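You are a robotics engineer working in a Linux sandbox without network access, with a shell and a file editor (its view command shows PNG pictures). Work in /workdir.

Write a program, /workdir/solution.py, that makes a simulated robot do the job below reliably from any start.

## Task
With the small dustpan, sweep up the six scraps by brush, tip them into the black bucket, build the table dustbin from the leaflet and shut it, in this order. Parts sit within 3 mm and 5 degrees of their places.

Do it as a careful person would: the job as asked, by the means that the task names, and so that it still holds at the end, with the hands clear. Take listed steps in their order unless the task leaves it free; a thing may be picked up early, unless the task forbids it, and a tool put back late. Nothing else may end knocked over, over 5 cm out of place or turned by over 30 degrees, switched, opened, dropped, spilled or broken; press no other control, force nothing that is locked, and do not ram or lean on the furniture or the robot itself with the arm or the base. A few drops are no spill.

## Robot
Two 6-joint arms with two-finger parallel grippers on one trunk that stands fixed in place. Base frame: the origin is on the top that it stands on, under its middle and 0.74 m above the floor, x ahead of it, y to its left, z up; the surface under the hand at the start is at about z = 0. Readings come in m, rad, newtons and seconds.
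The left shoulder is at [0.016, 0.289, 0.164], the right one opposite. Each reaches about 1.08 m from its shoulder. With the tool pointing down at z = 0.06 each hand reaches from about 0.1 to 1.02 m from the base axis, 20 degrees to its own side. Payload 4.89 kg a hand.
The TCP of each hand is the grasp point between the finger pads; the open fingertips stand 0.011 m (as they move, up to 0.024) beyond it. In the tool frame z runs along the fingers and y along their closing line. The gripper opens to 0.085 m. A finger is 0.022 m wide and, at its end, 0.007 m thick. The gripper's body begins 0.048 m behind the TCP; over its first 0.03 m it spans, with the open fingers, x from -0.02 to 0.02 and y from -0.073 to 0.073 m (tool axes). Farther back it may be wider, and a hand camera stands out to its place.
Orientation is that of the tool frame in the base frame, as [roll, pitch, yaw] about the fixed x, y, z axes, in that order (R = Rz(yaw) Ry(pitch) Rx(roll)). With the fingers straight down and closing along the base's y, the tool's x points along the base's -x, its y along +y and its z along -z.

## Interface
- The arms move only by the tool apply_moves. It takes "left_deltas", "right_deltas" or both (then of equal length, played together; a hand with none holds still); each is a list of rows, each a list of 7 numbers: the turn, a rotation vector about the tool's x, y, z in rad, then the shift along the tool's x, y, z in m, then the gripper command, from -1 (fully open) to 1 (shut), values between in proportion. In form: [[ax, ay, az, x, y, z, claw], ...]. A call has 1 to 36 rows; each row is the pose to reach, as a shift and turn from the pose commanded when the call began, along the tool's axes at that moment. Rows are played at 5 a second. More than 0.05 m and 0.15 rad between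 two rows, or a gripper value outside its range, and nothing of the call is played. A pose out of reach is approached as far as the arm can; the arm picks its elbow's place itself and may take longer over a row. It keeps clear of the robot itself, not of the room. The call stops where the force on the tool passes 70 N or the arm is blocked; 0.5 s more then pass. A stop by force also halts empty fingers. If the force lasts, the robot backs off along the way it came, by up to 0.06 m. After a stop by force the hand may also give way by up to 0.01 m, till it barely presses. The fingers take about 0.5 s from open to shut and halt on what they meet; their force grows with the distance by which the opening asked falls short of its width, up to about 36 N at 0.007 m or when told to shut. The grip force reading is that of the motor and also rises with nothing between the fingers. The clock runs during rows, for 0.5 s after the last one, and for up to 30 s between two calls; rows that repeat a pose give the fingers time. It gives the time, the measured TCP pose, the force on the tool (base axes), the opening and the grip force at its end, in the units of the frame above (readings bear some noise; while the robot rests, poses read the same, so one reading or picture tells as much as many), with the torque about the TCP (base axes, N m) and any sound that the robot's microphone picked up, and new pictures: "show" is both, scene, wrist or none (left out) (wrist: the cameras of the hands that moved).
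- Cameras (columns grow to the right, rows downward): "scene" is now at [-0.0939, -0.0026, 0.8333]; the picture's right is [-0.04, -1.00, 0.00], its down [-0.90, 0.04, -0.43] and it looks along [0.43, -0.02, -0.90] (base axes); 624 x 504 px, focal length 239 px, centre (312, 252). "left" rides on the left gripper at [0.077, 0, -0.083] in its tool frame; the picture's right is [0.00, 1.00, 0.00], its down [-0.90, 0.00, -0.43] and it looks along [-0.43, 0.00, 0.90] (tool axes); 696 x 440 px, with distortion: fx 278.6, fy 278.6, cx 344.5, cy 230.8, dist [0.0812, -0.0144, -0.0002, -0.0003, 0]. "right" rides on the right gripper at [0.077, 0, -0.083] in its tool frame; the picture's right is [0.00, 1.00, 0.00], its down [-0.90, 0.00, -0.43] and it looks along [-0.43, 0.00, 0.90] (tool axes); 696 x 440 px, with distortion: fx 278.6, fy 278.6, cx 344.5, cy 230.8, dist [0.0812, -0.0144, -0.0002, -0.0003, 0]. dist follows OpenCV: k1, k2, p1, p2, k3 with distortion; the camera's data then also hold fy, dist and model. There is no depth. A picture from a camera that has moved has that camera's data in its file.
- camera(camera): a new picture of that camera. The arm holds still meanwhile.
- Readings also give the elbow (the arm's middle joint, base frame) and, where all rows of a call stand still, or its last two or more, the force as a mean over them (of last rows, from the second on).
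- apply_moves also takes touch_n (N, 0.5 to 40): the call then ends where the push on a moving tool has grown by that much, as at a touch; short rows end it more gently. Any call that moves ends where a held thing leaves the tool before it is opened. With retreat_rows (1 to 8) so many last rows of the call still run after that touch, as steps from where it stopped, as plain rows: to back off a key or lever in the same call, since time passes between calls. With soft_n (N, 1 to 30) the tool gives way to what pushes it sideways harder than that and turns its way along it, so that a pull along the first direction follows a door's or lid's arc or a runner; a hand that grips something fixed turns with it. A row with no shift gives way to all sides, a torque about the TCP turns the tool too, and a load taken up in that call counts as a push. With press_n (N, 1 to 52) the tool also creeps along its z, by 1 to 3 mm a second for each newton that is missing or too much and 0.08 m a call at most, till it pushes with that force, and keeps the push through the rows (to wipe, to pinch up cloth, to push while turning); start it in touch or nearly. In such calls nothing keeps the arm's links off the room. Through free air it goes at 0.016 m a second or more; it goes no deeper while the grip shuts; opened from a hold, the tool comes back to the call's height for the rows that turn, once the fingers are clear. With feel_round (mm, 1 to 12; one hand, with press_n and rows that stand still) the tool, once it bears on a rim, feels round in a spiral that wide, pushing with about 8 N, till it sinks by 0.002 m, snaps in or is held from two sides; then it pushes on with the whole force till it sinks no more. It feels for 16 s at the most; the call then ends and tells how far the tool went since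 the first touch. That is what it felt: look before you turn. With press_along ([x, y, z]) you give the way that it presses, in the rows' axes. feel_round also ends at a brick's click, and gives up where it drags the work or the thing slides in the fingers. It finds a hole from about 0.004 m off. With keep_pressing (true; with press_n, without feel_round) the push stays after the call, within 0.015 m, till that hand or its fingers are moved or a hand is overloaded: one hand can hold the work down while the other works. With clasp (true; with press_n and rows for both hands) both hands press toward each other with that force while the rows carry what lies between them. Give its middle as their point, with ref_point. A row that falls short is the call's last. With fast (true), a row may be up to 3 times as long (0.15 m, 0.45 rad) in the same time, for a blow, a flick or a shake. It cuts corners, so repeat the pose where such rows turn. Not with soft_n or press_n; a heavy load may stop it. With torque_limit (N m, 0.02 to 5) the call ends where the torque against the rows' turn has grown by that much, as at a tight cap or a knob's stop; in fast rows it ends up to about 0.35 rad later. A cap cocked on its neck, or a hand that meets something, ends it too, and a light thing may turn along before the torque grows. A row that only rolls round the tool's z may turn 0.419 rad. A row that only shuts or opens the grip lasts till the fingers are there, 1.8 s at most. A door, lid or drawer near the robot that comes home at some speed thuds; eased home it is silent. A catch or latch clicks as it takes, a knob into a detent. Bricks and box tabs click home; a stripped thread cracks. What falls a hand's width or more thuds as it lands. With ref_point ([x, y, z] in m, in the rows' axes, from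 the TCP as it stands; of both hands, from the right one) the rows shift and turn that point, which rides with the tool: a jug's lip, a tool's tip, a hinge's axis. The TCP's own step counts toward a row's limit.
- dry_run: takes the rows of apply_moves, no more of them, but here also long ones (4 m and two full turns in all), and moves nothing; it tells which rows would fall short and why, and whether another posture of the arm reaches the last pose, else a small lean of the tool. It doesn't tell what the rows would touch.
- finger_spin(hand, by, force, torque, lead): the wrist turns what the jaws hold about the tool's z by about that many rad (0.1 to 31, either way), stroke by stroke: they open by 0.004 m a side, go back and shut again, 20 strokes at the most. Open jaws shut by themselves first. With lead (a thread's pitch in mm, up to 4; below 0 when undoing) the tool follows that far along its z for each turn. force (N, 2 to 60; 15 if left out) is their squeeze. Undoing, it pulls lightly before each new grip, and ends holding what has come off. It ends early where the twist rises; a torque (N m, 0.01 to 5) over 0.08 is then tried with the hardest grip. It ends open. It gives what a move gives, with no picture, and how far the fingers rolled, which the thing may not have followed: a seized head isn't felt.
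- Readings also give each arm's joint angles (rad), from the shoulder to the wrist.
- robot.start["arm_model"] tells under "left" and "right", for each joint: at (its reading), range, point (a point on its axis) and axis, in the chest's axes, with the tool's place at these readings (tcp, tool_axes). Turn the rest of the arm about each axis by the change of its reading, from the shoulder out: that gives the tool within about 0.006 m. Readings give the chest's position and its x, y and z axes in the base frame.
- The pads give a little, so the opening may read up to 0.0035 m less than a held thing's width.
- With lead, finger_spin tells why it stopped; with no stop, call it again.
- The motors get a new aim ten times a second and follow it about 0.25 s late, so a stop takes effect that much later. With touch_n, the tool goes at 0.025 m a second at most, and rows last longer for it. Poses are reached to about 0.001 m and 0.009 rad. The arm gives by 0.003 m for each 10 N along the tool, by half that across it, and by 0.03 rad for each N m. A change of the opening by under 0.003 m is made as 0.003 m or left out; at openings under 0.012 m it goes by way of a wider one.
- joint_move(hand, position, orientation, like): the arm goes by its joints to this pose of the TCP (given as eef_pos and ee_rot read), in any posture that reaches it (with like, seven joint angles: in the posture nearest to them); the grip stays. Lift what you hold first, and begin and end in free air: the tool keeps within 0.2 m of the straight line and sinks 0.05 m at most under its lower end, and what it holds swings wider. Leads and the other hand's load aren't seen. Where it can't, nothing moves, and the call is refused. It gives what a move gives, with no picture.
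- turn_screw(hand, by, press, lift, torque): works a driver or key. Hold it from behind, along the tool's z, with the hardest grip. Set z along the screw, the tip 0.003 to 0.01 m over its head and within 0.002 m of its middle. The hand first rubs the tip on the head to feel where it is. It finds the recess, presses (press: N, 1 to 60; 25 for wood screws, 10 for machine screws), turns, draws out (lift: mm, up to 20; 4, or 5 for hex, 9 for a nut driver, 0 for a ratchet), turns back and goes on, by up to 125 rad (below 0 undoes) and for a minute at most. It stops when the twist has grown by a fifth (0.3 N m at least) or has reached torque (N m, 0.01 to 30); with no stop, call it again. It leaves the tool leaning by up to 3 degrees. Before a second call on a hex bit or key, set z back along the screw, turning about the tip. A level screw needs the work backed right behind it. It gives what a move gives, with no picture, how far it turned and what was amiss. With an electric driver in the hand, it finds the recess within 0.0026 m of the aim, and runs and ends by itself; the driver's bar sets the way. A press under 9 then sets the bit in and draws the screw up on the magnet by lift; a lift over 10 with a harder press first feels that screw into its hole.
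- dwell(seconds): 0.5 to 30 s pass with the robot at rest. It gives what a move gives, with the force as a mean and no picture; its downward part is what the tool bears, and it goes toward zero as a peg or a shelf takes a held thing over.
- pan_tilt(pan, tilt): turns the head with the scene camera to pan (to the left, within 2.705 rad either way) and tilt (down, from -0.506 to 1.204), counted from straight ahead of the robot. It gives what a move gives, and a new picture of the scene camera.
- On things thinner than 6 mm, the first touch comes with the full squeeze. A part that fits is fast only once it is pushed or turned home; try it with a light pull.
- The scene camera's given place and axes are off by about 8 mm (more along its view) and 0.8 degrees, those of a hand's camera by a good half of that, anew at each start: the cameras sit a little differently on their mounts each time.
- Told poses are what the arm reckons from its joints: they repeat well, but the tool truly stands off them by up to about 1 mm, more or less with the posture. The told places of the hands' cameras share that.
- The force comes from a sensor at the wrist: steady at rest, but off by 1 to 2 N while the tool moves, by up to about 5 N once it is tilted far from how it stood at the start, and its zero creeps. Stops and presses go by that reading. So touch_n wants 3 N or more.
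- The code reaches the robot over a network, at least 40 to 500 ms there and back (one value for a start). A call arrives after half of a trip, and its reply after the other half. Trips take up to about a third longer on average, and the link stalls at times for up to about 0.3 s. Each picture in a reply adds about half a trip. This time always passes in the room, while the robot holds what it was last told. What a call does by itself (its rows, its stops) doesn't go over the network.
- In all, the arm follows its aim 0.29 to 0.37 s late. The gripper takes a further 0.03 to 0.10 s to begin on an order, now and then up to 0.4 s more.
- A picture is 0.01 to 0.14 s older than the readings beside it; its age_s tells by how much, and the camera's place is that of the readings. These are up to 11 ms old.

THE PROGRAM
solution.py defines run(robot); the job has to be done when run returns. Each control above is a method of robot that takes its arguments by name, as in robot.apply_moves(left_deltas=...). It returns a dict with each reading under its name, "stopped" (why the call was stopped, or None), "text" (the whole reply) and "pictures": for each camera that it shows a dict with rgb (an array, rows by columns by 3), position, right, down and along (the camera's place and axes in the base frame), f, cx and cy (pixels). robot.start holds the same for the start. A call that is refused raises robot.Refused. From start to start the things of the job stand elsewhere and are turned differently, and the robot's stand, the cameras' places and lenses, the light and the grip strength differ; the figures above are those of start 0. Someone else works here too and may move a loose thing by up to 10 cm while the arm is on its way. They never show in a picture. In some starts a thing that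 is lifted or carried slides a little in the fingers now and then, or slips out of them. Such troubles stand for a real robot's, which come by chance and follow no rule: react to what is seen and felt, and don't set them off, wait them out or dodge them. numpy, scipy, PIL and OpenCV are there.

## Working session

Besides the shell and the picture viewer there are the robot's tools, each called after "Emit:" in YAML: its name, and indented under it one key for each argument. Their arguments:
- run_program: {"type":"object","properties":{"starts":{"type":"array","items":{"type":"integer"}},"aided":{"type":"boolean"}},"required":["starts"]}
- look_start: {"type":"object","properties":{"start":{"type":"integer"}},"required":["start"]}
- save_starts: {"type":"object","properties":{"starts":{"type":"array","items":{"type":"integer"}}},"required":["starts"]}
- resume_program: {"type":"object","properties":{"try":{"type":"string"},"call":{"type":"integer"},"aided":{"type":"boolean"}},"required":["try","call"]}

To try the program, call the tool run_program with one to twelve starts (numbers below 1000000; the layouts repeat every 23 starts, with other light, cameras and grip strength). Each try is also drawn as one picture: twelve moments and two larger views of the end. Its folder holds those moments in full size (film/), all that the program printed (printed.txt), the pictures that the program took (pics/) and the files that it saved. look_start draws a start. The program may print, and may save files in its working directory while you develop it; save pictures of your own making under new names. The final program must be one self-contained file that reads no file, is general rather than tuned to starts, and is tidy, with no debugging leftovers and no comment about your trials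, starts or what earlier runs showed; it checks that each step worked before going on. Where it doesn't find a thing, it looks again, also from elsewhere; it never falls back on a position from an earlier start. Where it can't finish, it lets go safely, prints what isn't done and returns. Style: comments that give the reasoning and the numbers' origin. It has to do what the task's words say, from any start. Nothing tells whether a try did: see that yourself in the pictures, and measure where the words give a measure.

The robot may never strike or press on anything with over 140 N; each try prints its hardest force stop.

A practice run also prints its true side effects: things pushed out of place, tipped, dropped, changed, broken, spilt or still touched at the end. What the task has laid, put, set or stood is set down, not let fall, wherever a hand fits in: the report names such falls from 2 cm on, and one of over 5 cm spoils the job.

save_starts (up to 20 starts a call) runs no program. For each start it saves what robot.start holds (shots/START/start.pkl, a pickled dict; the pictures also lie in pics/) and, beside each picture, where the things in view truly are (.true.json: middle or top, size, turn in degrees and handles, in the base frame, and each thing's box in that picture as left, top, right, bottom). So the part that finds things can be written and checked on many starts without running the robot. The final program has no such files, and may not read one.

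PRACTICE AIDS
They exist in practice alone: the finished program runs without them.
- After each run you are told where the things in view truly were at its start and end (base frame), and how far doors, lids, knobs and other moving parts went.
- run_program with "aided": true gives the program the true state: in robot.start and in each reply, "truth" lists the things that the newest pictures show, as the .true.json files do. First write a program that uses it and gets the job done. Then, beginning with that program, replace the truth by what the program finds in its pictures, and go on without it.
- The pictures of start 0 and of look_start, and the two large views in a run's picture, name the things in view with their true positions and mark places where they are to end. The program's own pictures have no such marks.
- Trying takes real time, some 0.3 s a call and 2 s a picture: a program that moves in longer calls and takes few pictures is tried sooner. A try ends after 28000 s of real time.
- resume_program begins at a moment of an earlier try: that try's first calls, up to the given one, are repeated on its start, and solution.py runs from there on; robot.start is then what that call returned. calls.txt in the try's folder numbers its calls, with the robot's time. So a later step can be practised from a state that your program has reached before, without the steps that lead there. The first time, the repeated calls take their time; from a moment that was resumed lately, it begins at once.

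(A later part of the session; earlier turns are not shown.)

Emit:
run_program:
  starts: [12,13,14,15,16,17,18,19,20,21,22]
  aided: true

```text
start 12: the program ran to its end; ended at 53 s after 31 calls; force stops 0; side effects: none; picture: runs/009_start12/film.png
truly, at the start (base frame, m): small dustpan middle [0.246, -0.449, 0.02], turned -47.0 degrees; black bucket middle [0.326, 0.351, 0.057], turned 54.0 degrees; bin plinth middle [0.196, -0.045, 0.011], turned -35.0 degrees; small bag roll middle [0.467, -0.085, 0.013], turned -40.0 degrees; small bag roll middle [0.329, -0.08, 0.013], turned -173.0 degrees; charcoal pod middle [0.355, -0.22, 0.012], turned 0.0 degrees; liner hoop middle [0.418, 0.037, 0.006], turned -163.0 degrees; bin shell middle [0.202, 0.167, 0.069], turned -21.0 degrees; lid collar middle [0.528, 0.307, 0.018], turned 177.0 degrees; brush comb middle [0.479, -0.281, 0.011], turned 8.0 degrees; brush hook middle [0.43, -0.178, 0.012], turned -128.0 degrees; label clip middle [0.512, -0.338, 0.009], turned 103.0 degrees; table bin lid middle [0.525, 0.237, 0.085], turned to 96.0 degrees (shut 0.0, open 96.0); leaflet middle [0.62, -0.031, 0.133], turned -92.0 degrees; hand brush middle [0.435, -0.342, 0.042], turned -10.0 degrees; bristles middle [0.434, -0.35, 0.015], turned to -0.0 degrees (shut -45.0, open 45.0)
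truly, at the end (base frame, m): small dustpan middle [0.246, -0.449, 0.02], turned -47.0 degrees; black bucket middle [0.326, 0.351, 0.057], turned 54.0 degrees; bin plinth middle [0.196, -0.045, 0.011], turned -35.0 degrees; small bag roll middle [0.467, -0.085, 0.013], turned -40.0 degrees; small bag roll middle [0.329, -0.08, 0.013], turned -173.0 degrees; charcoal pod middle [0.355, -0.22, 0.012], turned 0.0 degrees; liner hoop middle [0.418, 0.037, 0.006], turned -163.0 degrees; bin shell middle [0.202, 0.167, 0.069], turned -21.0 degrees; lid collar middle [0.528, 0.307, 0.018], turned 177.0 degrees; brush comb middle [0.479, -0.281, 0.011], turned 8.0 degrees; brush hook middle [0.43, -0.178, 0.012], turned -128.0 degrees; label clip middle [0.512, -0.338, 0.009], turned 103.0 degrees; table bin lid middle [0.525, 0.237, 0.085], turned to 96.0 degrees (shut 0.0, open 96.0); hand brush middle [0.435, -0.342, 0.042], turned -10.0 degrees; bristles middle [0.434, -0.35, 0.015], turned to -0.0 degrees (shut -45.0, open 45.0); bristles middle [0.436, -0.334, 0.015], turned to -0.0 degrees (shut -45.0, open 45.0)
truly, parts that move: table bin lid turns from 0 (shut) to 96 (open) degrees: 96 at the start, 96 to 96 on the way, 96 at the end; bristles turns from -45 (shut) to 45 (open) degrees: -0 at the start, -0 to -0 on the way, -0 at the end; bristles turns from -45 (shut) to 45 (open) degrees: -0 at the start, -0 to -0 on the way, -0 at the end; bristles turns from -45 (shut) to 45 (open) degrees: -0 at the start, -0 to -0 on the way, -0 at the end

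start 13: the program ran to its end; ended at 58 s after 31 calls; force stops 0; side effects: none; picture: runs/009_start13/film.png
truly, at the start (base frame, m): small dustpan middle [0.1, -0.243, 0.02], turned -71.0 degrees; black bucket middle [0.26, 0.531, 0.057], turned 34.0 degrees; bin plinth middle [0.208, 0.097, 0.011], turned 25.0 degrees; small bag roll middle [0.463, 0.029, 0.013], turned -77.0 degrees; small bag roll middle [0.293, -0.013, 0.013], turned -98.0 degrees; charcoal pod middle [0.375, -0.051, 0.012], turned 22.0 degrees; liner hoop middle [0.388, 0.182, 0.006], turned -128.0 degrees; bin shell middle [0.217, 0.304, 0.069], turned 0.0 degrees; lid collar middle [0.469, 0.459, 0.018], turned -162.0 degrees; brush comb middle [0.441, -0.084, 0.011], turned -45.0 degrees; brush hook middle [0.296, -0.202, 0.012], turned 13.0 degrees; label clip middle [0.393, -0.146, 0.009], turned 32.0 degrees; table bin lid middle [0.49, 0.392, 0.085], turned to 96.0 degrees (shut 0.0, open 96.0); leaflet middle [0.622, 0.121, 0.133], turned -88.0 degrees; hand brush middle [0.435, -0.192, 0.042], turned -10.0 degrees; bristles middle [0.436, -0.184, 0.015], turned to -0.0 degrees (shut -45.0, open 45.0)
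truly, at the end (base frame, m): small dustpan middle [0.1, -0.243, 0.02], turned -71.0 degrees; black bucket middle [0.26, 0.531, 0.057], turned 34.0 degrees; bin plinth middle [0.208, 0.097, 0.011], turned 25.0 degrees; small bag roll middle [0.463, 0.029, 0.013], turned -77.0 degrees; small bag roll middle [0.293, -0.013, 0.013], turned -98.0 degrees; charcoal pod middle [0.375, -0.051, 0.012], turned 22.0 degrees; liner hoop middle [0.388, 0.182, 0.006], turned -128.0 degrees; bin shell middle [0.217, 0.304, 0.069], turned 0.0 degrees; lid collar middle [0.469, 0.459, 0.018], turned -162.0 degrees; brush comb middle [0.441, -0.084, 0.011], turned -45.0 degrees; brush hook middle [0.296, -0.202, 0.012], turned 13.0 degrees; label clip middle [0.393, -0.146, 0.009], turned 32.0 degrees; table bin lid middle [0.49, 0.392, 0.085], turned to 96.0 degrees (shut 0.0, open 96.0); leaflet middle [0.622, 0.121, 0.133], turned -88.0 degrees; hand brush middle [0.435, -0.192, 0.042], turned -10.0 degrees; bristles middle [0.433, -0.201, 0.015], turned to -0.0 degrees (shut -45.0, open 45.0)
truly, parts that move: table bin lid turns from 0 (shut) to 96 (open) degrees: 96 at the start, 96 to 96 on the way, 96 at the end; bristles turns from -45 (shut) to 45 (open) degrees: -0 at the start, -0 to -0 on the way, -0 at the end; bristles turns from -45 (shut) to 45 (open) degrees: -0 at the start, -0 to -0 on the way, -0 at the end; bristles turns from -45 (shut) to 45 (open) degrees: -0 at the start, -0 to -0 on the way, -0 at the end

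start 14: the program ran to its end; ended at 61 s after 31 calls; force stops 0; side effects: none; picture: runs/009_start14/film.png
truly, at the start (base frame, m): small dustpan middle [0.217, -0.376, 0.02], turned 30.0 degrees; black bucket middle [0.264, 0.378, 0.057], turned 74.0 degrees; bin plinth middle [0.176, -0.037, 0.011], turned 170.0 degrees; small bag roll middle [0.428, -0.009, 0.013], turned 153.0 degrees; small bag roll middle [0.176, -0.166, 0.013], turned 13.0 degrees; charcoal pod middle [0.352, 0.01, 0.012], turned -120.0 degrees; liner hoop middle [0.395, 0.136, 0.006], turned -167.0 degrees; bin shell middle [0.186, 0.144, 0.069], turned -70.0 degrees; lid collar middle [0.505, 0.417, 0.018], turned -156.0 degrees; brush comb middle [0.423, -0.084, 0.011], turned 176.0 degrees; brush hook middle [0.35, -0.344, 0.012], turned 42.0 degrees; label clip middle [0.437, -0.241, 0.009], turned 3.0 degrees; hand brush middle [0.435, -0.292, 0.042], turned -10.0 degrees; leaflet middle [0.614, 0.018, 0.133], turned -90.0 degrees; bristles middle [0.436, -0.284, 0.015], turned to -0.0 degrees (shut -45.0, open 45.0); table bin lid middle [0.533, 0.353, 0.085], turned to 96.0 degrees (shut 0.0, open 96.0)
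truly, at the end (base frame, m): small dustpan middle [0.217, -0.376, 0.02], turned 30.0 degrees; black bucket middle [0.264, 0.378, 0.057], turned 74.0 degrees; bin plinth middle [0.176, -0.037, 0.011], turned 170.0 degrees; small bag roll middle [0.428, -0.009, 0.013], turned 153.0 degrees; small bag roll middle [0.176, -0.166, 0.013], turned 13.0 degrees; charcoal pod middle [0.352, 0.01, 0.012], turned -120.0 degrees; liner hoop middle [0.395, 0.136, 0.006], turned -167.0 degrees; bin shell middle [0.186, 0.144, 0.069], turned -70.0 degrees; lid collar middle [0.505, 0.417, 0.018], turned -156.0 degrees; brush comb middle [0.423, -0.084, 0.011], turned 176.0 degrees; brush hook middle [0.35, -0.344, 0.012], turned 42.0 degrees; label clip middle [0.437, -0.241, 0.009], turned 3.0 degrees; table bin lid middle [0.533, 0.353, 0.085], turned to 96.0 degrees (shut 0.0, open 96.0); hand brush middle [0.435, -0.292, 0.042], turned -10.0 degrees; bristles middle [0.433, -0.301, 0.015], turned to -0.0 degrees (shut -45.0, open 45.0); bristles middle [0.436, -0.284, 0.015], turned to -0.0 degrees (shut -45.0, open 45.0)
truly, parts that move: bristles turns from -45 (shut) to 45 (open) degrees: -0 at the start, -0 to -0 on the way, -0 at the end; table bin lid turns from 0 (shut) to 96 (open) degrees: 96 at the start, 96 to 96 on the way, 96 at the end; bristles turns from -45 (shut) to 45 (open) degrees: -0 at the start, -0 to -0 on the way, -0 at the end; bristles turns from -45 (shut) to 45 (open) degrees: -0 at the start, -0 to -0 on the way, -0 at the end

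start 15: the program ran to its end; ended at 55 s after 31 calls; force stops 0; side effects: none; picture: runs/009_start15/film.png
truly, at the start (base frame, m): small dustpan middle [0.307, -0.394, 0.02], turned 21.0 degrees; black bucket middle [0.31, 0.522, 0.057], turned -133.0 degrees; bin plinth middle [0.284, 0.008, 0.011], turned -88.0 degrees; small bag roll middle [0.396, 0.019, 0.013], turned -56.0 degrees; small bag roll middle [0.412, -0.088, 0.013], turned 116.0 degrees; charcoal pod middle [0.122, 0.052, 0.012], turned 39.0 degrees; liner hoop middle [0.368, 0.233, 0.006], turned -5.0 degrees; bin shell middle [0.286, 0.144, 0.075], turned 61.0 degrees; lid collar middle [0.552, 0.449, 0.018], turned -103.0 degrees; brush comb middle [0.455, -0.151, 0.011], turned -68.0 degrees; brush hook middle [0.353, -0.2, 0.012], turned 138.0 degrees; label clip middle [0.102, -0.052, 0.009], turned -43.0 degrees; hand brush middle [0.435, -0.242, 0.042], turned -10.0 degrees; table bin lid middle [0.62, 0.433, 0.085], turned to 96.0 degrees (shut 0.0, open 96.0); bristles middle [0.436, -0.234, 0.015], turned to -0.0 degrees (shut -45.0, open 45.0); leaflet middle [0.622, 0.081, 0.133], turned -92.0 degrees
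truly, at the end (base frame, m): small dustpan middle [0.307, -0.394, 0.02], turned 21.0 degrees; black bucket middle [0.31, 0.522, 0.057], turned -133.0 degrees; bin plinth middle [0.284, 0.008, 0.011], turned -88.0 degrees; small bag roll middle [0.396, 0.019, 0.013], turned -56.0 degrees; small bag roll middle [0.412, -0.088, 0.013], turned 116.0 degrees; charcoal pod middle [0.122, 0.052, 0.012], turned 39.0 degrees; liner hoop middle [0.368, 0.233, 0.006], turned -5.0 degrees; bin shell middle [0.286, 0.144, 0.075], turned 61.0 degrees; lid collar middle [0.552, 0.449, 0.018], turned -103.0 degrees; brush comb middle [0.455, -0.151, 0.011], turned -68.0 degrees; brush hook middle [0.353, -0.2, 0.012], turned 138.0 degrees; label clip middle [0.102, -0.052, 0.009], turned -43.0 degrees; hand brush middle [0.435, -0.242, 0.042], turned -10.0 degrees; table bin lid middle [0.62, 0.433, 0.085], turned to 96.0 degrees (shut 0.0, open 96.0); leaflet middle [0.622, 0.081, 0.133], turned -92.0 degrees; bristles middle [0.433, -0.251, 0.015], turned to -0.0 degrees (shut -45.0, open 45.0)
truly, parts that move: table bin lid turns from 0 (shut) to 96 (open) degrees: 96 at the start, 96 to 96 on the way, 96 at the end; bristles turns from -45 (shut) to 45 (open) degrees: -0 at the start, -0 to -0 on the way, -0 at the end; bristles turns from -45 (shut) to 45 (open) degrees: -0 at the start, -0 to -0 on the way, -0 at the end; bristles turns from -45 (shut) to 45 (open) degrees: -0 at the start, -0 to -0 on the way, -0 at the end

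start 16: the program ran to its end; ended at 63 s after 31 calls; force stops 0; side effects: none; picture: runs/009_start16/film.png
truly, at the start (base frame, m): small dustpan middle [0.296, -0.53, 0.02], turned 83.0 degrees; black bucket middle [0.194, 0.294, 0.057], turned -175.0 degrees; bin plinth middle [0.181, -0.103, 0.011], turned -91.0 degrees; small bag roll middle [0.397, -0.105, 0.013], turned -78.0 degrees; small bag roll middle [0.342, 0.016, 0.013], turned -171.0 degrees; charcoal pod middle [0.469, -0.245, 0.012], turned 140.0 degrees; liner hoop middle [0.434, 0.044, 0.006], turned -90.0 degrees; bin shell middle [0.158, 0.087, 0.069], turned 126.0 degrees; lid collar middle [0.493, 0.286, 0.018], turned -93.0 degrees; brush comb middle [0.292, -0.163, 0.011], turned -38.0 degrees; brush hook middle [0.342, -0.384, 0.012], turned 3.0 degrees; label clip middle [0.391, -0.175, 0.009], turned -140.0 degrees; leaflet middle [0.614, -0.082, 0.133], turned -90.0 degrees; hand brush middle [0.435, -0.392, 0.042], turned -10.0 degrees; bristles middle [0.436, -0.384, 0.015], turned to -0.0 degrees (shut -45.0, open 45.0); table bin lid middle [0.563, 0.282, 0.085], turned to 96.0 degrees (shut 0.0, open 96.0)
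truly, at the end (base frame, m): small dustpan middle [0.296, -0.53, 0.02], turned 83.0 degrees; black bucket middle [0.194, 0.294, 0.057], turned -175.0 degrees; bin plinth middle [0.181, -0.103, 0.011], turned -91.0 degrees; small bag roll middle [0.397, -0.105, 0.013], turned -78.0 degrees; small bag roll middle [0.342, 0.016, 0.013], turned -171.0 degrees; charcoal pod middle [0.469, -0.245, 0.012], turned 140.0 degrees; liner hoop middle [0.434, 0.044, 0.006], turned -90.0 degrees; bin shell middle [0.158, 0.087, 0.069], turned 126.0 degrees; lid collar middle [0.493, 0.286, 0.018], turned -93.0 degrees; brush comb middle [0.292, -0.163, 0.011], turned -38.0 degrees; brush hook middle [0.342, -0.384, 0.012], turned 3.0 degrees; label clip middle [0.391, -0.175, 0.009], turned -140.0 degrees; table bin lid middle [0.563, 0.282, 0.085], turned to 96.0 degrees (shut 0.0, open 96.0); hand brush middle [0.435, -0.392, 0.042], turned -10.0 degrees; bristles middle [0.434, -0.4, 0.015], turned to -0.0 degrees (shut -45.0, open 45.0); bristles middle [0.436, -0.384, 0.015], turned to -0.0 degrees (shut -45.0, open 45.0)
truly, parts that move: bristles turns from -45 (shut) to 45 (open) degrees: -0 at the start, -0 to -0 on the way, -0 at the end; table bin lid turns from 0 (shut) to 96 (open) degrees: 96 at the start, 96 to 96 on the way, 96 at the end; bristles turns from -45 (shut) to 45 (open) degrees: -0 at the start, -0 to -0 on the way, -0 at the end; bristles turns from -45 (shut) to 45 (open) degrees: -0 at the start, -0 to -0 on the way, -0 at the end

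start 17: the program ran to its end; ended at 57 s after 31 calls; force stops 0; side effects: none; picture: runs/009_start17/film.png
truly, at the start (base frame, m): small dustpan middle [0.191, -0.244, 0.02], turned -92.0 degrees; black bucket middle [0.309, 0.504, 0.057], turned -98.0 degrees; bin plinth middle [0.159, 0.069, 0.011], turned 72.0 degrees; small bag roll middle [0.567, -0.152, 0.013], turned 3.0 degrees; small bag roll middle [0.428, -0.049, 0.013], turned -155.0 degrees; charcoal pod middle [0.456, 0.025, 0.012], turned -125.0 degrees; liner hoop middle [0.432, 0.227, 0.006], turned -105.0 degrees; bin shell middle [0.222, 0.31, 0.069], turned -57.0 degrees; lid collar middle [0.483, 0.457, 0.018], turned 180.0 degrees; brush comb middle [0.42, 0.342, 0.011], turned 108.0 degrees; brush hook middle [0.352, -0.189, 0.012], turned -156.0 degrees; label clip middle [0.345, -0.295, 0.009], turned 163.0 degrees; table bin lid middle [0.483, 0.387, 0.085], turned to 96.0 degrees (shut 0.0, open 96.0); leaflet middle [0.614, 0.118, 0.133], turned -90.0 degrees; hand brush middle [0.435, -0.192, 0.042], turned -10.0 degrees; bristles middle [0.436, -0.184, 0.015], turned to -0.0 degrees (shut -45.0, open 45.0)
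truly, at the end (base frame, m): small dustpan middle [0.191, -0.244, 0.02], turned -92.0 degrees; black bucket middle [0.309, 0.504, 0.057], turned -98.0 degrees; bin plinth middle [0.159, 0.069, 0.011], turned 72.0 degrees; small bag roll middle [0.567, -0.152, 0.013], turned 3.0 degrees; small bag roll middle [0.428, -0.049, 0.013], turned -155.0 degrees; charcoal pod middle [0.456, 0.025, 0.012], turned -125.0 degrees; liner hoop middle [0.432, 0.227, 0.006], turned -105.0 degrees; bin shell middle [0.222, 0.31, 0.069], turned -57.0 degrees; lid collar middle [0.483, 0.457, 0.018], turned 180.0 degrees; brush comb middle [0.42, 0.342, 0.011], turned 108.0 degrees; brush hook middle [0.352, -0.189, 0.012], turned -156.0 degrees; label clip middle [0.345, -0.295, 0.009], turned 163.0 degrees; table bin lid middle [0.483, 0.387, 0.085], turned to 96.0 degrees (shut 0.0, open 96.0); leaflet middle [0.614, 0.118, 0.133], turned -90.0 degrees; hand brush middle [0.435, -0.192, 0.042], turned -10.0 degrees; bristles middle [0.433, -0.201, 0.015], turned to -0.0 degrees (shut -45.0, open 45.0)
truly, parts that move: table bin lid turns from 0 (shut) to 96 (open) degrees: 96 at the start, 96 to 96 on the way, 96 at the end; bristles turns from -45 (shut) to 45 (open) degrees: -0 at the start, -0 to -0 on the way, -0 at the end; bristles turns from -45 (shut) to 45 (open) degrees: -0 at the start, -0 to -0 on the way, -0 at the end; bristles turns from -45 (shut) to 45 (open) degrees: -0 at the start, -0 to -0 on the way, -0 at the end

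start 18: the program ran to its end; ended at 58 s after 31 calls; force stops 0; side effects: none; picture: runs/009_start18/film.png
truly, at the start (base frame, m): small dustpan middle [0.216, -0.377, 0.02], turned -179.0 degrees; black bucket middle [0.265, 0.426, 0.057], turned 47.0 degrees; bin plinth middle [0.273, 0.018, 0.011], turned -91.0 degrees; small bag roll middle [0.384, -0.142, 0.013], turned 133.0 degrees; small bag roll middle [0.372, -0.061, 0.013], turned -15.0 degrees; charcoal pod middle [0.311, 0.117, 0.012], turned -103.0 degrees; liner hoop middle [0.423, 0.199, 0.006], turned -19.0 degrees; bin shell middle [0.221, 0.204, 0.069], turned -175.0 degrees; lid collar middle [0.522, 0.491, 0.018], turned 168.0 degrees; brush comb middle [0.459, -0.154, 0.011], turned -110.0 degrees; brush hook middle [0.434, -0.064, 0.012], turned -5.0 degrees; label clip middle [0.11, -0.048, 0.009], turned 58.0 degrees; table bin lid middle [0.507, 0.423, 0.085], turned to 96.0 degrees (shut 0.0, open 96.0); hand brush middle [0.435, -0.242, 0.042], turned -10.0 degrees; leaflet middle [0.614, 0.03, 0.133], turned -90.0 degrees
truly, at the end (base frame, m): small dustpan middle [0.216, -0.377, 0.02], turned -179.0 degrees; black bucket middle [0.265, 0.426, 0.057], turned 47.0 degrees; bin plinth middle [0.273, 0.018, 0.011], turned -91.0 degrees; small bag roll middle [0.384, -0.142, 0.013], turned 133.0 degrees; small bag roll middle [0.372, -0.061, 0.013], turned -15.0 degrees; charcoal pod middle [0.311, 0.117, 0.012], turned -103.0 degrees; liner hoop middle [0.423, 0.199, 0.006], turned -19.0 degrees; bin shell middle [0.221, 0.204, 0.069], turned -175.0 degrees; lid collar middle [0.522, 0.491, 0.018], turned 168.0 degrees; brush comb middle [0.459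, -0.154, 0.011], turned -110.0 degrees; brush hook middle [0.434, -0.064, 0.012], turned -5.0 degrees; label clip middle [0.11, -0.048, 0.009], turned 58.0 degrees; table bin lid middle [0.507, 0.423, 0.085], turned to 96.0 degrees (shut 0.0, open 96.0); hand brush middle [0.435, -0.242, 0.042], turned -10.0 degrees; bristles middle [0.433, -0.251, 0.015], turned to -0.0 degrees (shut -45.0, open 45.0); bristles middle [0.436, -0.234, 0.015], turned to -0.0 degrees (shut -45.0, open 45.0)
truly, parts that move: table bin lid turns from 0 (shut) to 96 (open) degrees: 96 at the start, 96 to 96 on the way, 96 at the end; bristles turns from -45 (shut) to 45 (open) degrees: -0 at the start, -0 to -0 on the way, -0 at the end; bristles turns from -45 (shut) to 45 (open) degrees: -0 at the start, -0 to -0 on the way, -0 at the end; bristles turns from -45 (shut) to 45 (open) degrees: -0 at the start, -0 to -0 on the way, -0 at the end

start 19: the program ran to its end; ended at 59 s after 31 calls; force stops 0; side effects: none; picture: runs/009_start19/film.png
truly, at the start (base frame, m): small dustpan middle [0.275, -0.367, 0.02], turned -180.0 degrees; black bucket middle [0.272, 0.344, 0.057], turned 51.0 degrees; bin plinth middle [0.149, -0.033, 0.011], turned 159.0 degrees; small bag roll middle [0.165, -0.237, 0.013], turned -75.0 degrees; small bag roll middle [0.285, -0.029, 0.013], turned -100.0 degrees; charcoal pod middle [0.385, -0.083, 0.012], turned 170.0 degrees; liner hoop middle [0.337, 0.118, 0.006], turned 12.0 degrees; bin shell middle [0.104, 0.148, 0.069], turned -150.0 degrees; lid collar middle [0.48, 0.391, 0.018], turned 112.0 degrees; brush comb middle [0.415, -0.33, 0.011], turned 59.0 degrees; brush hook middle [0.446, -0.198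, 0.012], turned -20.0 degrees; label clip middle [0.054, -0.235, 0.009], turned 128.0 degrees; leaflet middle [0.603, -0.016, 0.133], turned -85.0 degrees; hand brush middle [0.435, -0.292, 0.042], turned -10.0 degrees; bristles middle [0.436, -0.284, 0.015], turned to -0.0 degrees (shut -45.0, open 45.0); table bin lid middle [0.415, 0.365, 0.085], turned to 96.0 degrees (shut 0.0, open 96.0)
truly, at the end (base frame, m): small dustpan middle [0.275, -0.367, 0.02], turned -180.0 degrees; black bucket middle [0.272, 0.344, 0.057], turned 51.0 degrees; bin plinth middle [0.149, -0.033, 0.011], turned 159.0 degrees; small bag roll middle [0.165, -0.237, 0.013], turned -75.0 degrees; small bag roll middle [0.285, -0.029, 0.013], turned -100.0 degrees; charcoal pod middle [0.385, -0.083, 0.012], turned 170.0 degrees; liner hoop middle [0.337, 0.118, 0.006], turned 12.0 degrees; bin shell middle [0.104, 0.148, 0.069], turned -150.0 degrees; lid collar middle [0.48, 0.391, 0.018], turned 112.0 degrees; brush comb middle [0.415, -0.33, 0.011], turned 59.0 degrees; brush hook middle [0.446, -0.198, 0.012], turned -20.0 degrees; label clip middle [0.054, -0.235, 0.009], turned 128.0 degrees; table bin lid middle [0.415, 0.365, 0.085], turned to 96.0 degrees (shut 0.0, open 96.0); hand brush middle [0.435, -0.292, 0.042], turned -10.0 degrees; bristles middle [0.434, -0.3, 0.015], turned to -0.0 degrees (shut -45.0, open 45.0); bristles middle [0.436, -0.284, 0.015], turned to -0.0 degrees (shut -45.0, open 45.0)
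truly, parts that move: bristles turns from -45 (shut) to 45 (open) degrees: -0 at the start, -0 to -0 on the way, -0 at the end; table bin lid turns from 0 (shut) to 96 (open) degrees: 96 at the start, 96 to 96 on the way, 96 at the end; bristles turns from -45 (shut) to 45 (open) degrees: -0 at the start, -0 to -0 on the way, -0 at the end; bristles turns from -45 (shut) to 45 (open) degrees: -0 at the start, -0 to -0 on the way, -0 at the end

start 20: the program ran to its end; ended at 62 s after 31 calls; force stops 0; side effects: none; picture: runs/009_start20/film.png
truly, at the start (base frame, m): small dustpan middle [0.368, -0.563, 0.02], turned 105.0 degrees; black bucket middle [0.233, 0.25, 0.057], turned 173.0 degrees; bin plinth middle [0.22, -0.13, 0.011], turned 111.0 degrees; small bag roll middle [0.355, -0.097, 0.013], turned 117.0 degrees; small bag roll middle [0.23, -0.002, 0.013], turned 61.0 degrees; charcoal pod middle [0.314, -0.013, 0.012], turned 131.0 degrees; liner hoop middle [0.445, 0.068, 0.006], turned -88.0 degrees; bin shell middle [0.214, 0.117, 0.069], turned -2.0 degrees; lid collar middle [0.491, 0.302, 0.018], turned 41.0 degrees; brush comb middle [0.459, -0.166, 0.011], turned -168.0 degrees; brush hook middle [0.321, -0.403, 0.012], turned 84.0 degrees; label clip middle [0.473, -0.344, 0.009], turned -171.0 degrees; hand brush middle [0.435, -0.392, 0.042], turned -10.0 degrees; bristles middle [0.434, -0.4, 0.015], turned to -0.0 degrees (shut -45.0, open 45.0); bristles middle [0.436, -0.384, 0.015], turned to -0.0 degrees (shut -45.0, open 45.0); leaflet middle [0.614, -0.082, 0.133], turned -90.0 degrees
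truly, at the end (base frame, m): small dustpan middle [0.368, -0.563, 0.02], turned 105.0 degrees; black bucket middle [0.233, 0.25, 0.057], turned 173.0 degrees; bin plinth middle [0.22, -0.13, 0.011], turned 111.0 degrees; small bag roll middle [0.355, -0.097, 0.013], turned 117.0 degrees; small bag roll middle [0.23, -0.002, 0.013], turned 61.0 degrees; charcoal pod middle [0.314, -0.013, 0.012], turned 131.0 degrees; liner hoop middle [0.445, 0.068, 0.006], turned -88.0 degrees; bin shell middle [0.214, 0.117, 0.069], turned -2.0 degrees; lid collar middle [0.491, 0.302, 0.018], turned 41.0 degrees; brush comb middle [0.459, -0.166, 0.011], turned -168.0 degrees; brush hook middle [0.321, -0.403, 0.012], turned 84.0 degrees; label clip middle [0.473, -0.344, 0.009], turned -171.0 degrees; table bin lid middle [0.445, 0.355, 0.085], turned to 96.0 degrees (shut 0.0, open 96.0); hand brush middle [0.435, -0.392, 0.042], turned -10.0 degrees; bristles middle [0.434, -0.4, 0.015], turned to -0.0 degrees (shut -45.0, open 45.0); bristles middle [0.436, -0.384, 0.015], turned to -0.0 degrees (shut -45.0, open 45.0)
truly, parts that move: bristles turns from -45 (shut) to 45 (open) degrees: -0 at the start, -0 to -0 on the way, -0 at the end; bristles turns from -45 (shut) to 45 (open) degrees: -0 at the start, -0 to -0 on the way, -0 at the end; table bin lid turns from 0 (shut) to 96 (open) degrees: 96 at the start, 96 to 96 on the way, 96 at the end

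start 21: the program ran to its end; ended at 62 s after 31 calls; force stops 0; side effects: none; picture: runs/009_start21/film.png
truly, at the start (base frame, m): small dustpan middle [0.235, -0.444, 0.02], turned 155.0 degrees; black bucket middle [0.3, 0.421, 0.057], turned -83.0 degrees; bin plinth middle [0.243, -0.04, 0.011], turned -93.0 degrees; small bag roll middle [0.391, 0.003, 0.013], turned -67.0 degrees; small bag roll middle [0.25, -0.28, 0.013], turned 15.0 degrees; charcoal pod middle [0.416, -0.13, 0.012], turned -4.0 degrees; liner hoop middle [0.416, 0.119, 0.006], turned -95.0 degrees; bin shell middle [0.261, 0.192, 0.069], turned 169.0 degrees; lid collar middle [0.464, 0.405, 0.018], turned 78.0 degrees; brush comb middle [0.444, -0.079, 0.011], turned -180.0 degrees; brush hook middle [0.386, -0.353, 0.012], turned 138.0 degrees; label clip middle [0.483, -0.385, 0.009], turned 4.0 degrees; leaflet middle [0.616, 0.047, 0.133], turned -92.0 degrees; hand brush middle [0.435, -0.292, 0.042], turned -10.0 degrees; bristles middle [0.436, -0.284, 0.015], turned to -0.0 degrees (shut -45.0, open 45.0)
truly, at the end (base frame, m): small dustpan middle [0.235, -0.444, 0.02], turned 155.0 degrees; black bucket middle [0.3, 0.421, 0.057], turned -83.0 degrees; bin plinth middle [0.243, -0.04, 0.011], turned -93.0 degrees; small bag roll middle [0.391, 0.003, 0.013], turned -67.0 degrees; small bag roll middle [0.25, -0.28, 0.013], turned 15.0 degrees; charcoal pod middle [0.416, -0.13, 0.012], turned -4.0 degrees; liner hoop middle [0.416, 0.119, 0.006], turned -95.0 degrees; bin shell middle [0.261, 0.192, 0.069], turned 169.0 degrees; lid collar middle [0.464, 0.405, 0.018], turned 78.0 degrees; brush comb middle [0.444, -0.079, 0.011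], turned -180.0 degrees; brush hook middle [0.386, -0.353, 0.012], turned 138.0 degrees; label clip middle [0.483, -0.385, 0.009], turned 4.0 degrees; table bin lid middle [0.395, 0.419, 0.085], turned to 96.0 degrees (shut 0.0, open 96.0); hand brush middle [0.435, -0.292, 0.042], turned -10.0 degrees; bristles middle [0.433, -0.301, 0.015], turned to -0.0 degrees (shut -45.0, open 45.0); bristles middle [0.436, -0.284, 0.015], turned to -0.0 degrees (shut -45.0, open 45.0)
truly, parts that move: bristles turns from -45 (shut) to 45 (open) degrees: -0 at the start, -0 to -0 on the way, -0 at the end; table bin lid turns from 0 (shut) to 96 (open) degrees: 96 at the start, 96 to 96 on the way, 96 at the end; bristles turns from -45 (shut) to 45 (open) degrees: -0 at the start, -0 to -0 on the way, -0 at the end; bristles turns from -45 (shut) to 45 (open) degrees: -0 at the start, -0 to -0 on the way, -0 at the end

start 22: the program ran to its end; ended at 57 s after 31 calls; force stops 0; side effects: none; picture: runs/009_start22/film.png
truly, at the start (base frame, m): small dustpan middle [0.045, -0.233, 0.02], turned 79.0 degrees; black bucket middle [0.254, 0.48, 0.057], turned 176.0 degrees; bin plinth middle [0.275, 0.089, 0.011], turned -88.0 degrees; small bag roll middle [0.13, 0.14, 0.013], turned -91.0 degrees; small bag roll middle [0.319, -0.2, 0.013], turned 23.0 degrees; charcoal pod middle [0.462, -0.092, 0.012], turned 68.0 degrees; liner hoop middle [0.405, 0.235, 0.006], turned -177.0 degrees; bin shell middle [0.216, 0.318, 0.069], turned 29.0 degrees; lid collar middle [0.545, 0.474, 0.018], turned -135.0 degrees; brush comb middle [0.413, 0.111, 0.011], turned -137.0 degrees; brush hook middle [0.211, -0.209, 0.012], turned 93.0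 degrees; label clip middle [0.171, 0.057, 0.009], turned 70.0 degrees; hand brush middle [0.435, -0.192, 0.042], turned -10.0 degrees; bristles middle [0.434, -0.2, 0.015], turned to -0.0 degrees (shut -45.0, open 45.0); bristles middle [0.436, -0.184, 0.015], turned to -0.0 degrees (shut -45.0, open 45.0); table bin lid middle [0.595, 0.425, 0.085], turned to 96.0 degrees (shut 0.0, open 96.0)
truly, at the end (base frame, m): small dustpan middle [0.045, -0.233, 0.02], turned 79.0 degrees; black bucket middle [0.254, 0.48, 0.057], turned 176.0 degrees; bin plinth middle [0.275, 0.089, 0.011], turned -88.0 degrees; small bag roll middle [0.13, 0.14, 0.013], turned -91.0 degrees; small bag roll middle [0.319, -0.2, 0.013], turned 23.0 degrees; charcoal pod middle [0.462, -0.092, 0.012], turned 68.0 degrees; liner hoop middle [0.405, 0.235, 0.006], turned -177.0 degrees; bin shell middle [0.216, 0.318, 0.069], turned 29.0 degrees; lid collar middle [0.545, 0.474, 0.018], turned -135.0 degrees; brush comb middle [0.413, 0.111, 0.011], turned -137.0 degrees; brush hook middle [0.211, -0.209, 0.012], turned 93.0 degrees; label clip middle [0.171, 0.057, 0.009], turned 70.0 degrees; table bin lid middle [0.595, 0.425, 0.085], turned to 96.0 degrees (shut 0.0, open 96.0); leaflet middle [0.618, 0.109, 0.133], turned -88.0 degrees; hand brush middle [0.435, -0.192, 0.042], turned -10.0 degrees; bristles middle [0.434, -0.2, 0.015], turned to -0.0 degrees (shut -45.0, open 45.0)
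truly, parts that move: bristles turns from -45 (shut) to 45 (open) degrees: -0 at the start, -0 to -0 on the way, -0 at the end; bristles turns from -45 (shut) to 45 (open) degrees: -0 at the start, -0 to -0 on the way, -0 at the end; table bin lid turns from 0 (shut) to 96 (open) degrees: 96 at the start, 96 to 96 on the way, 96 at the end; bristles turns from -45 (shut) to 45 (open) degrees: -0 at the start, -0 to -0 on the way, -0 at the end
```

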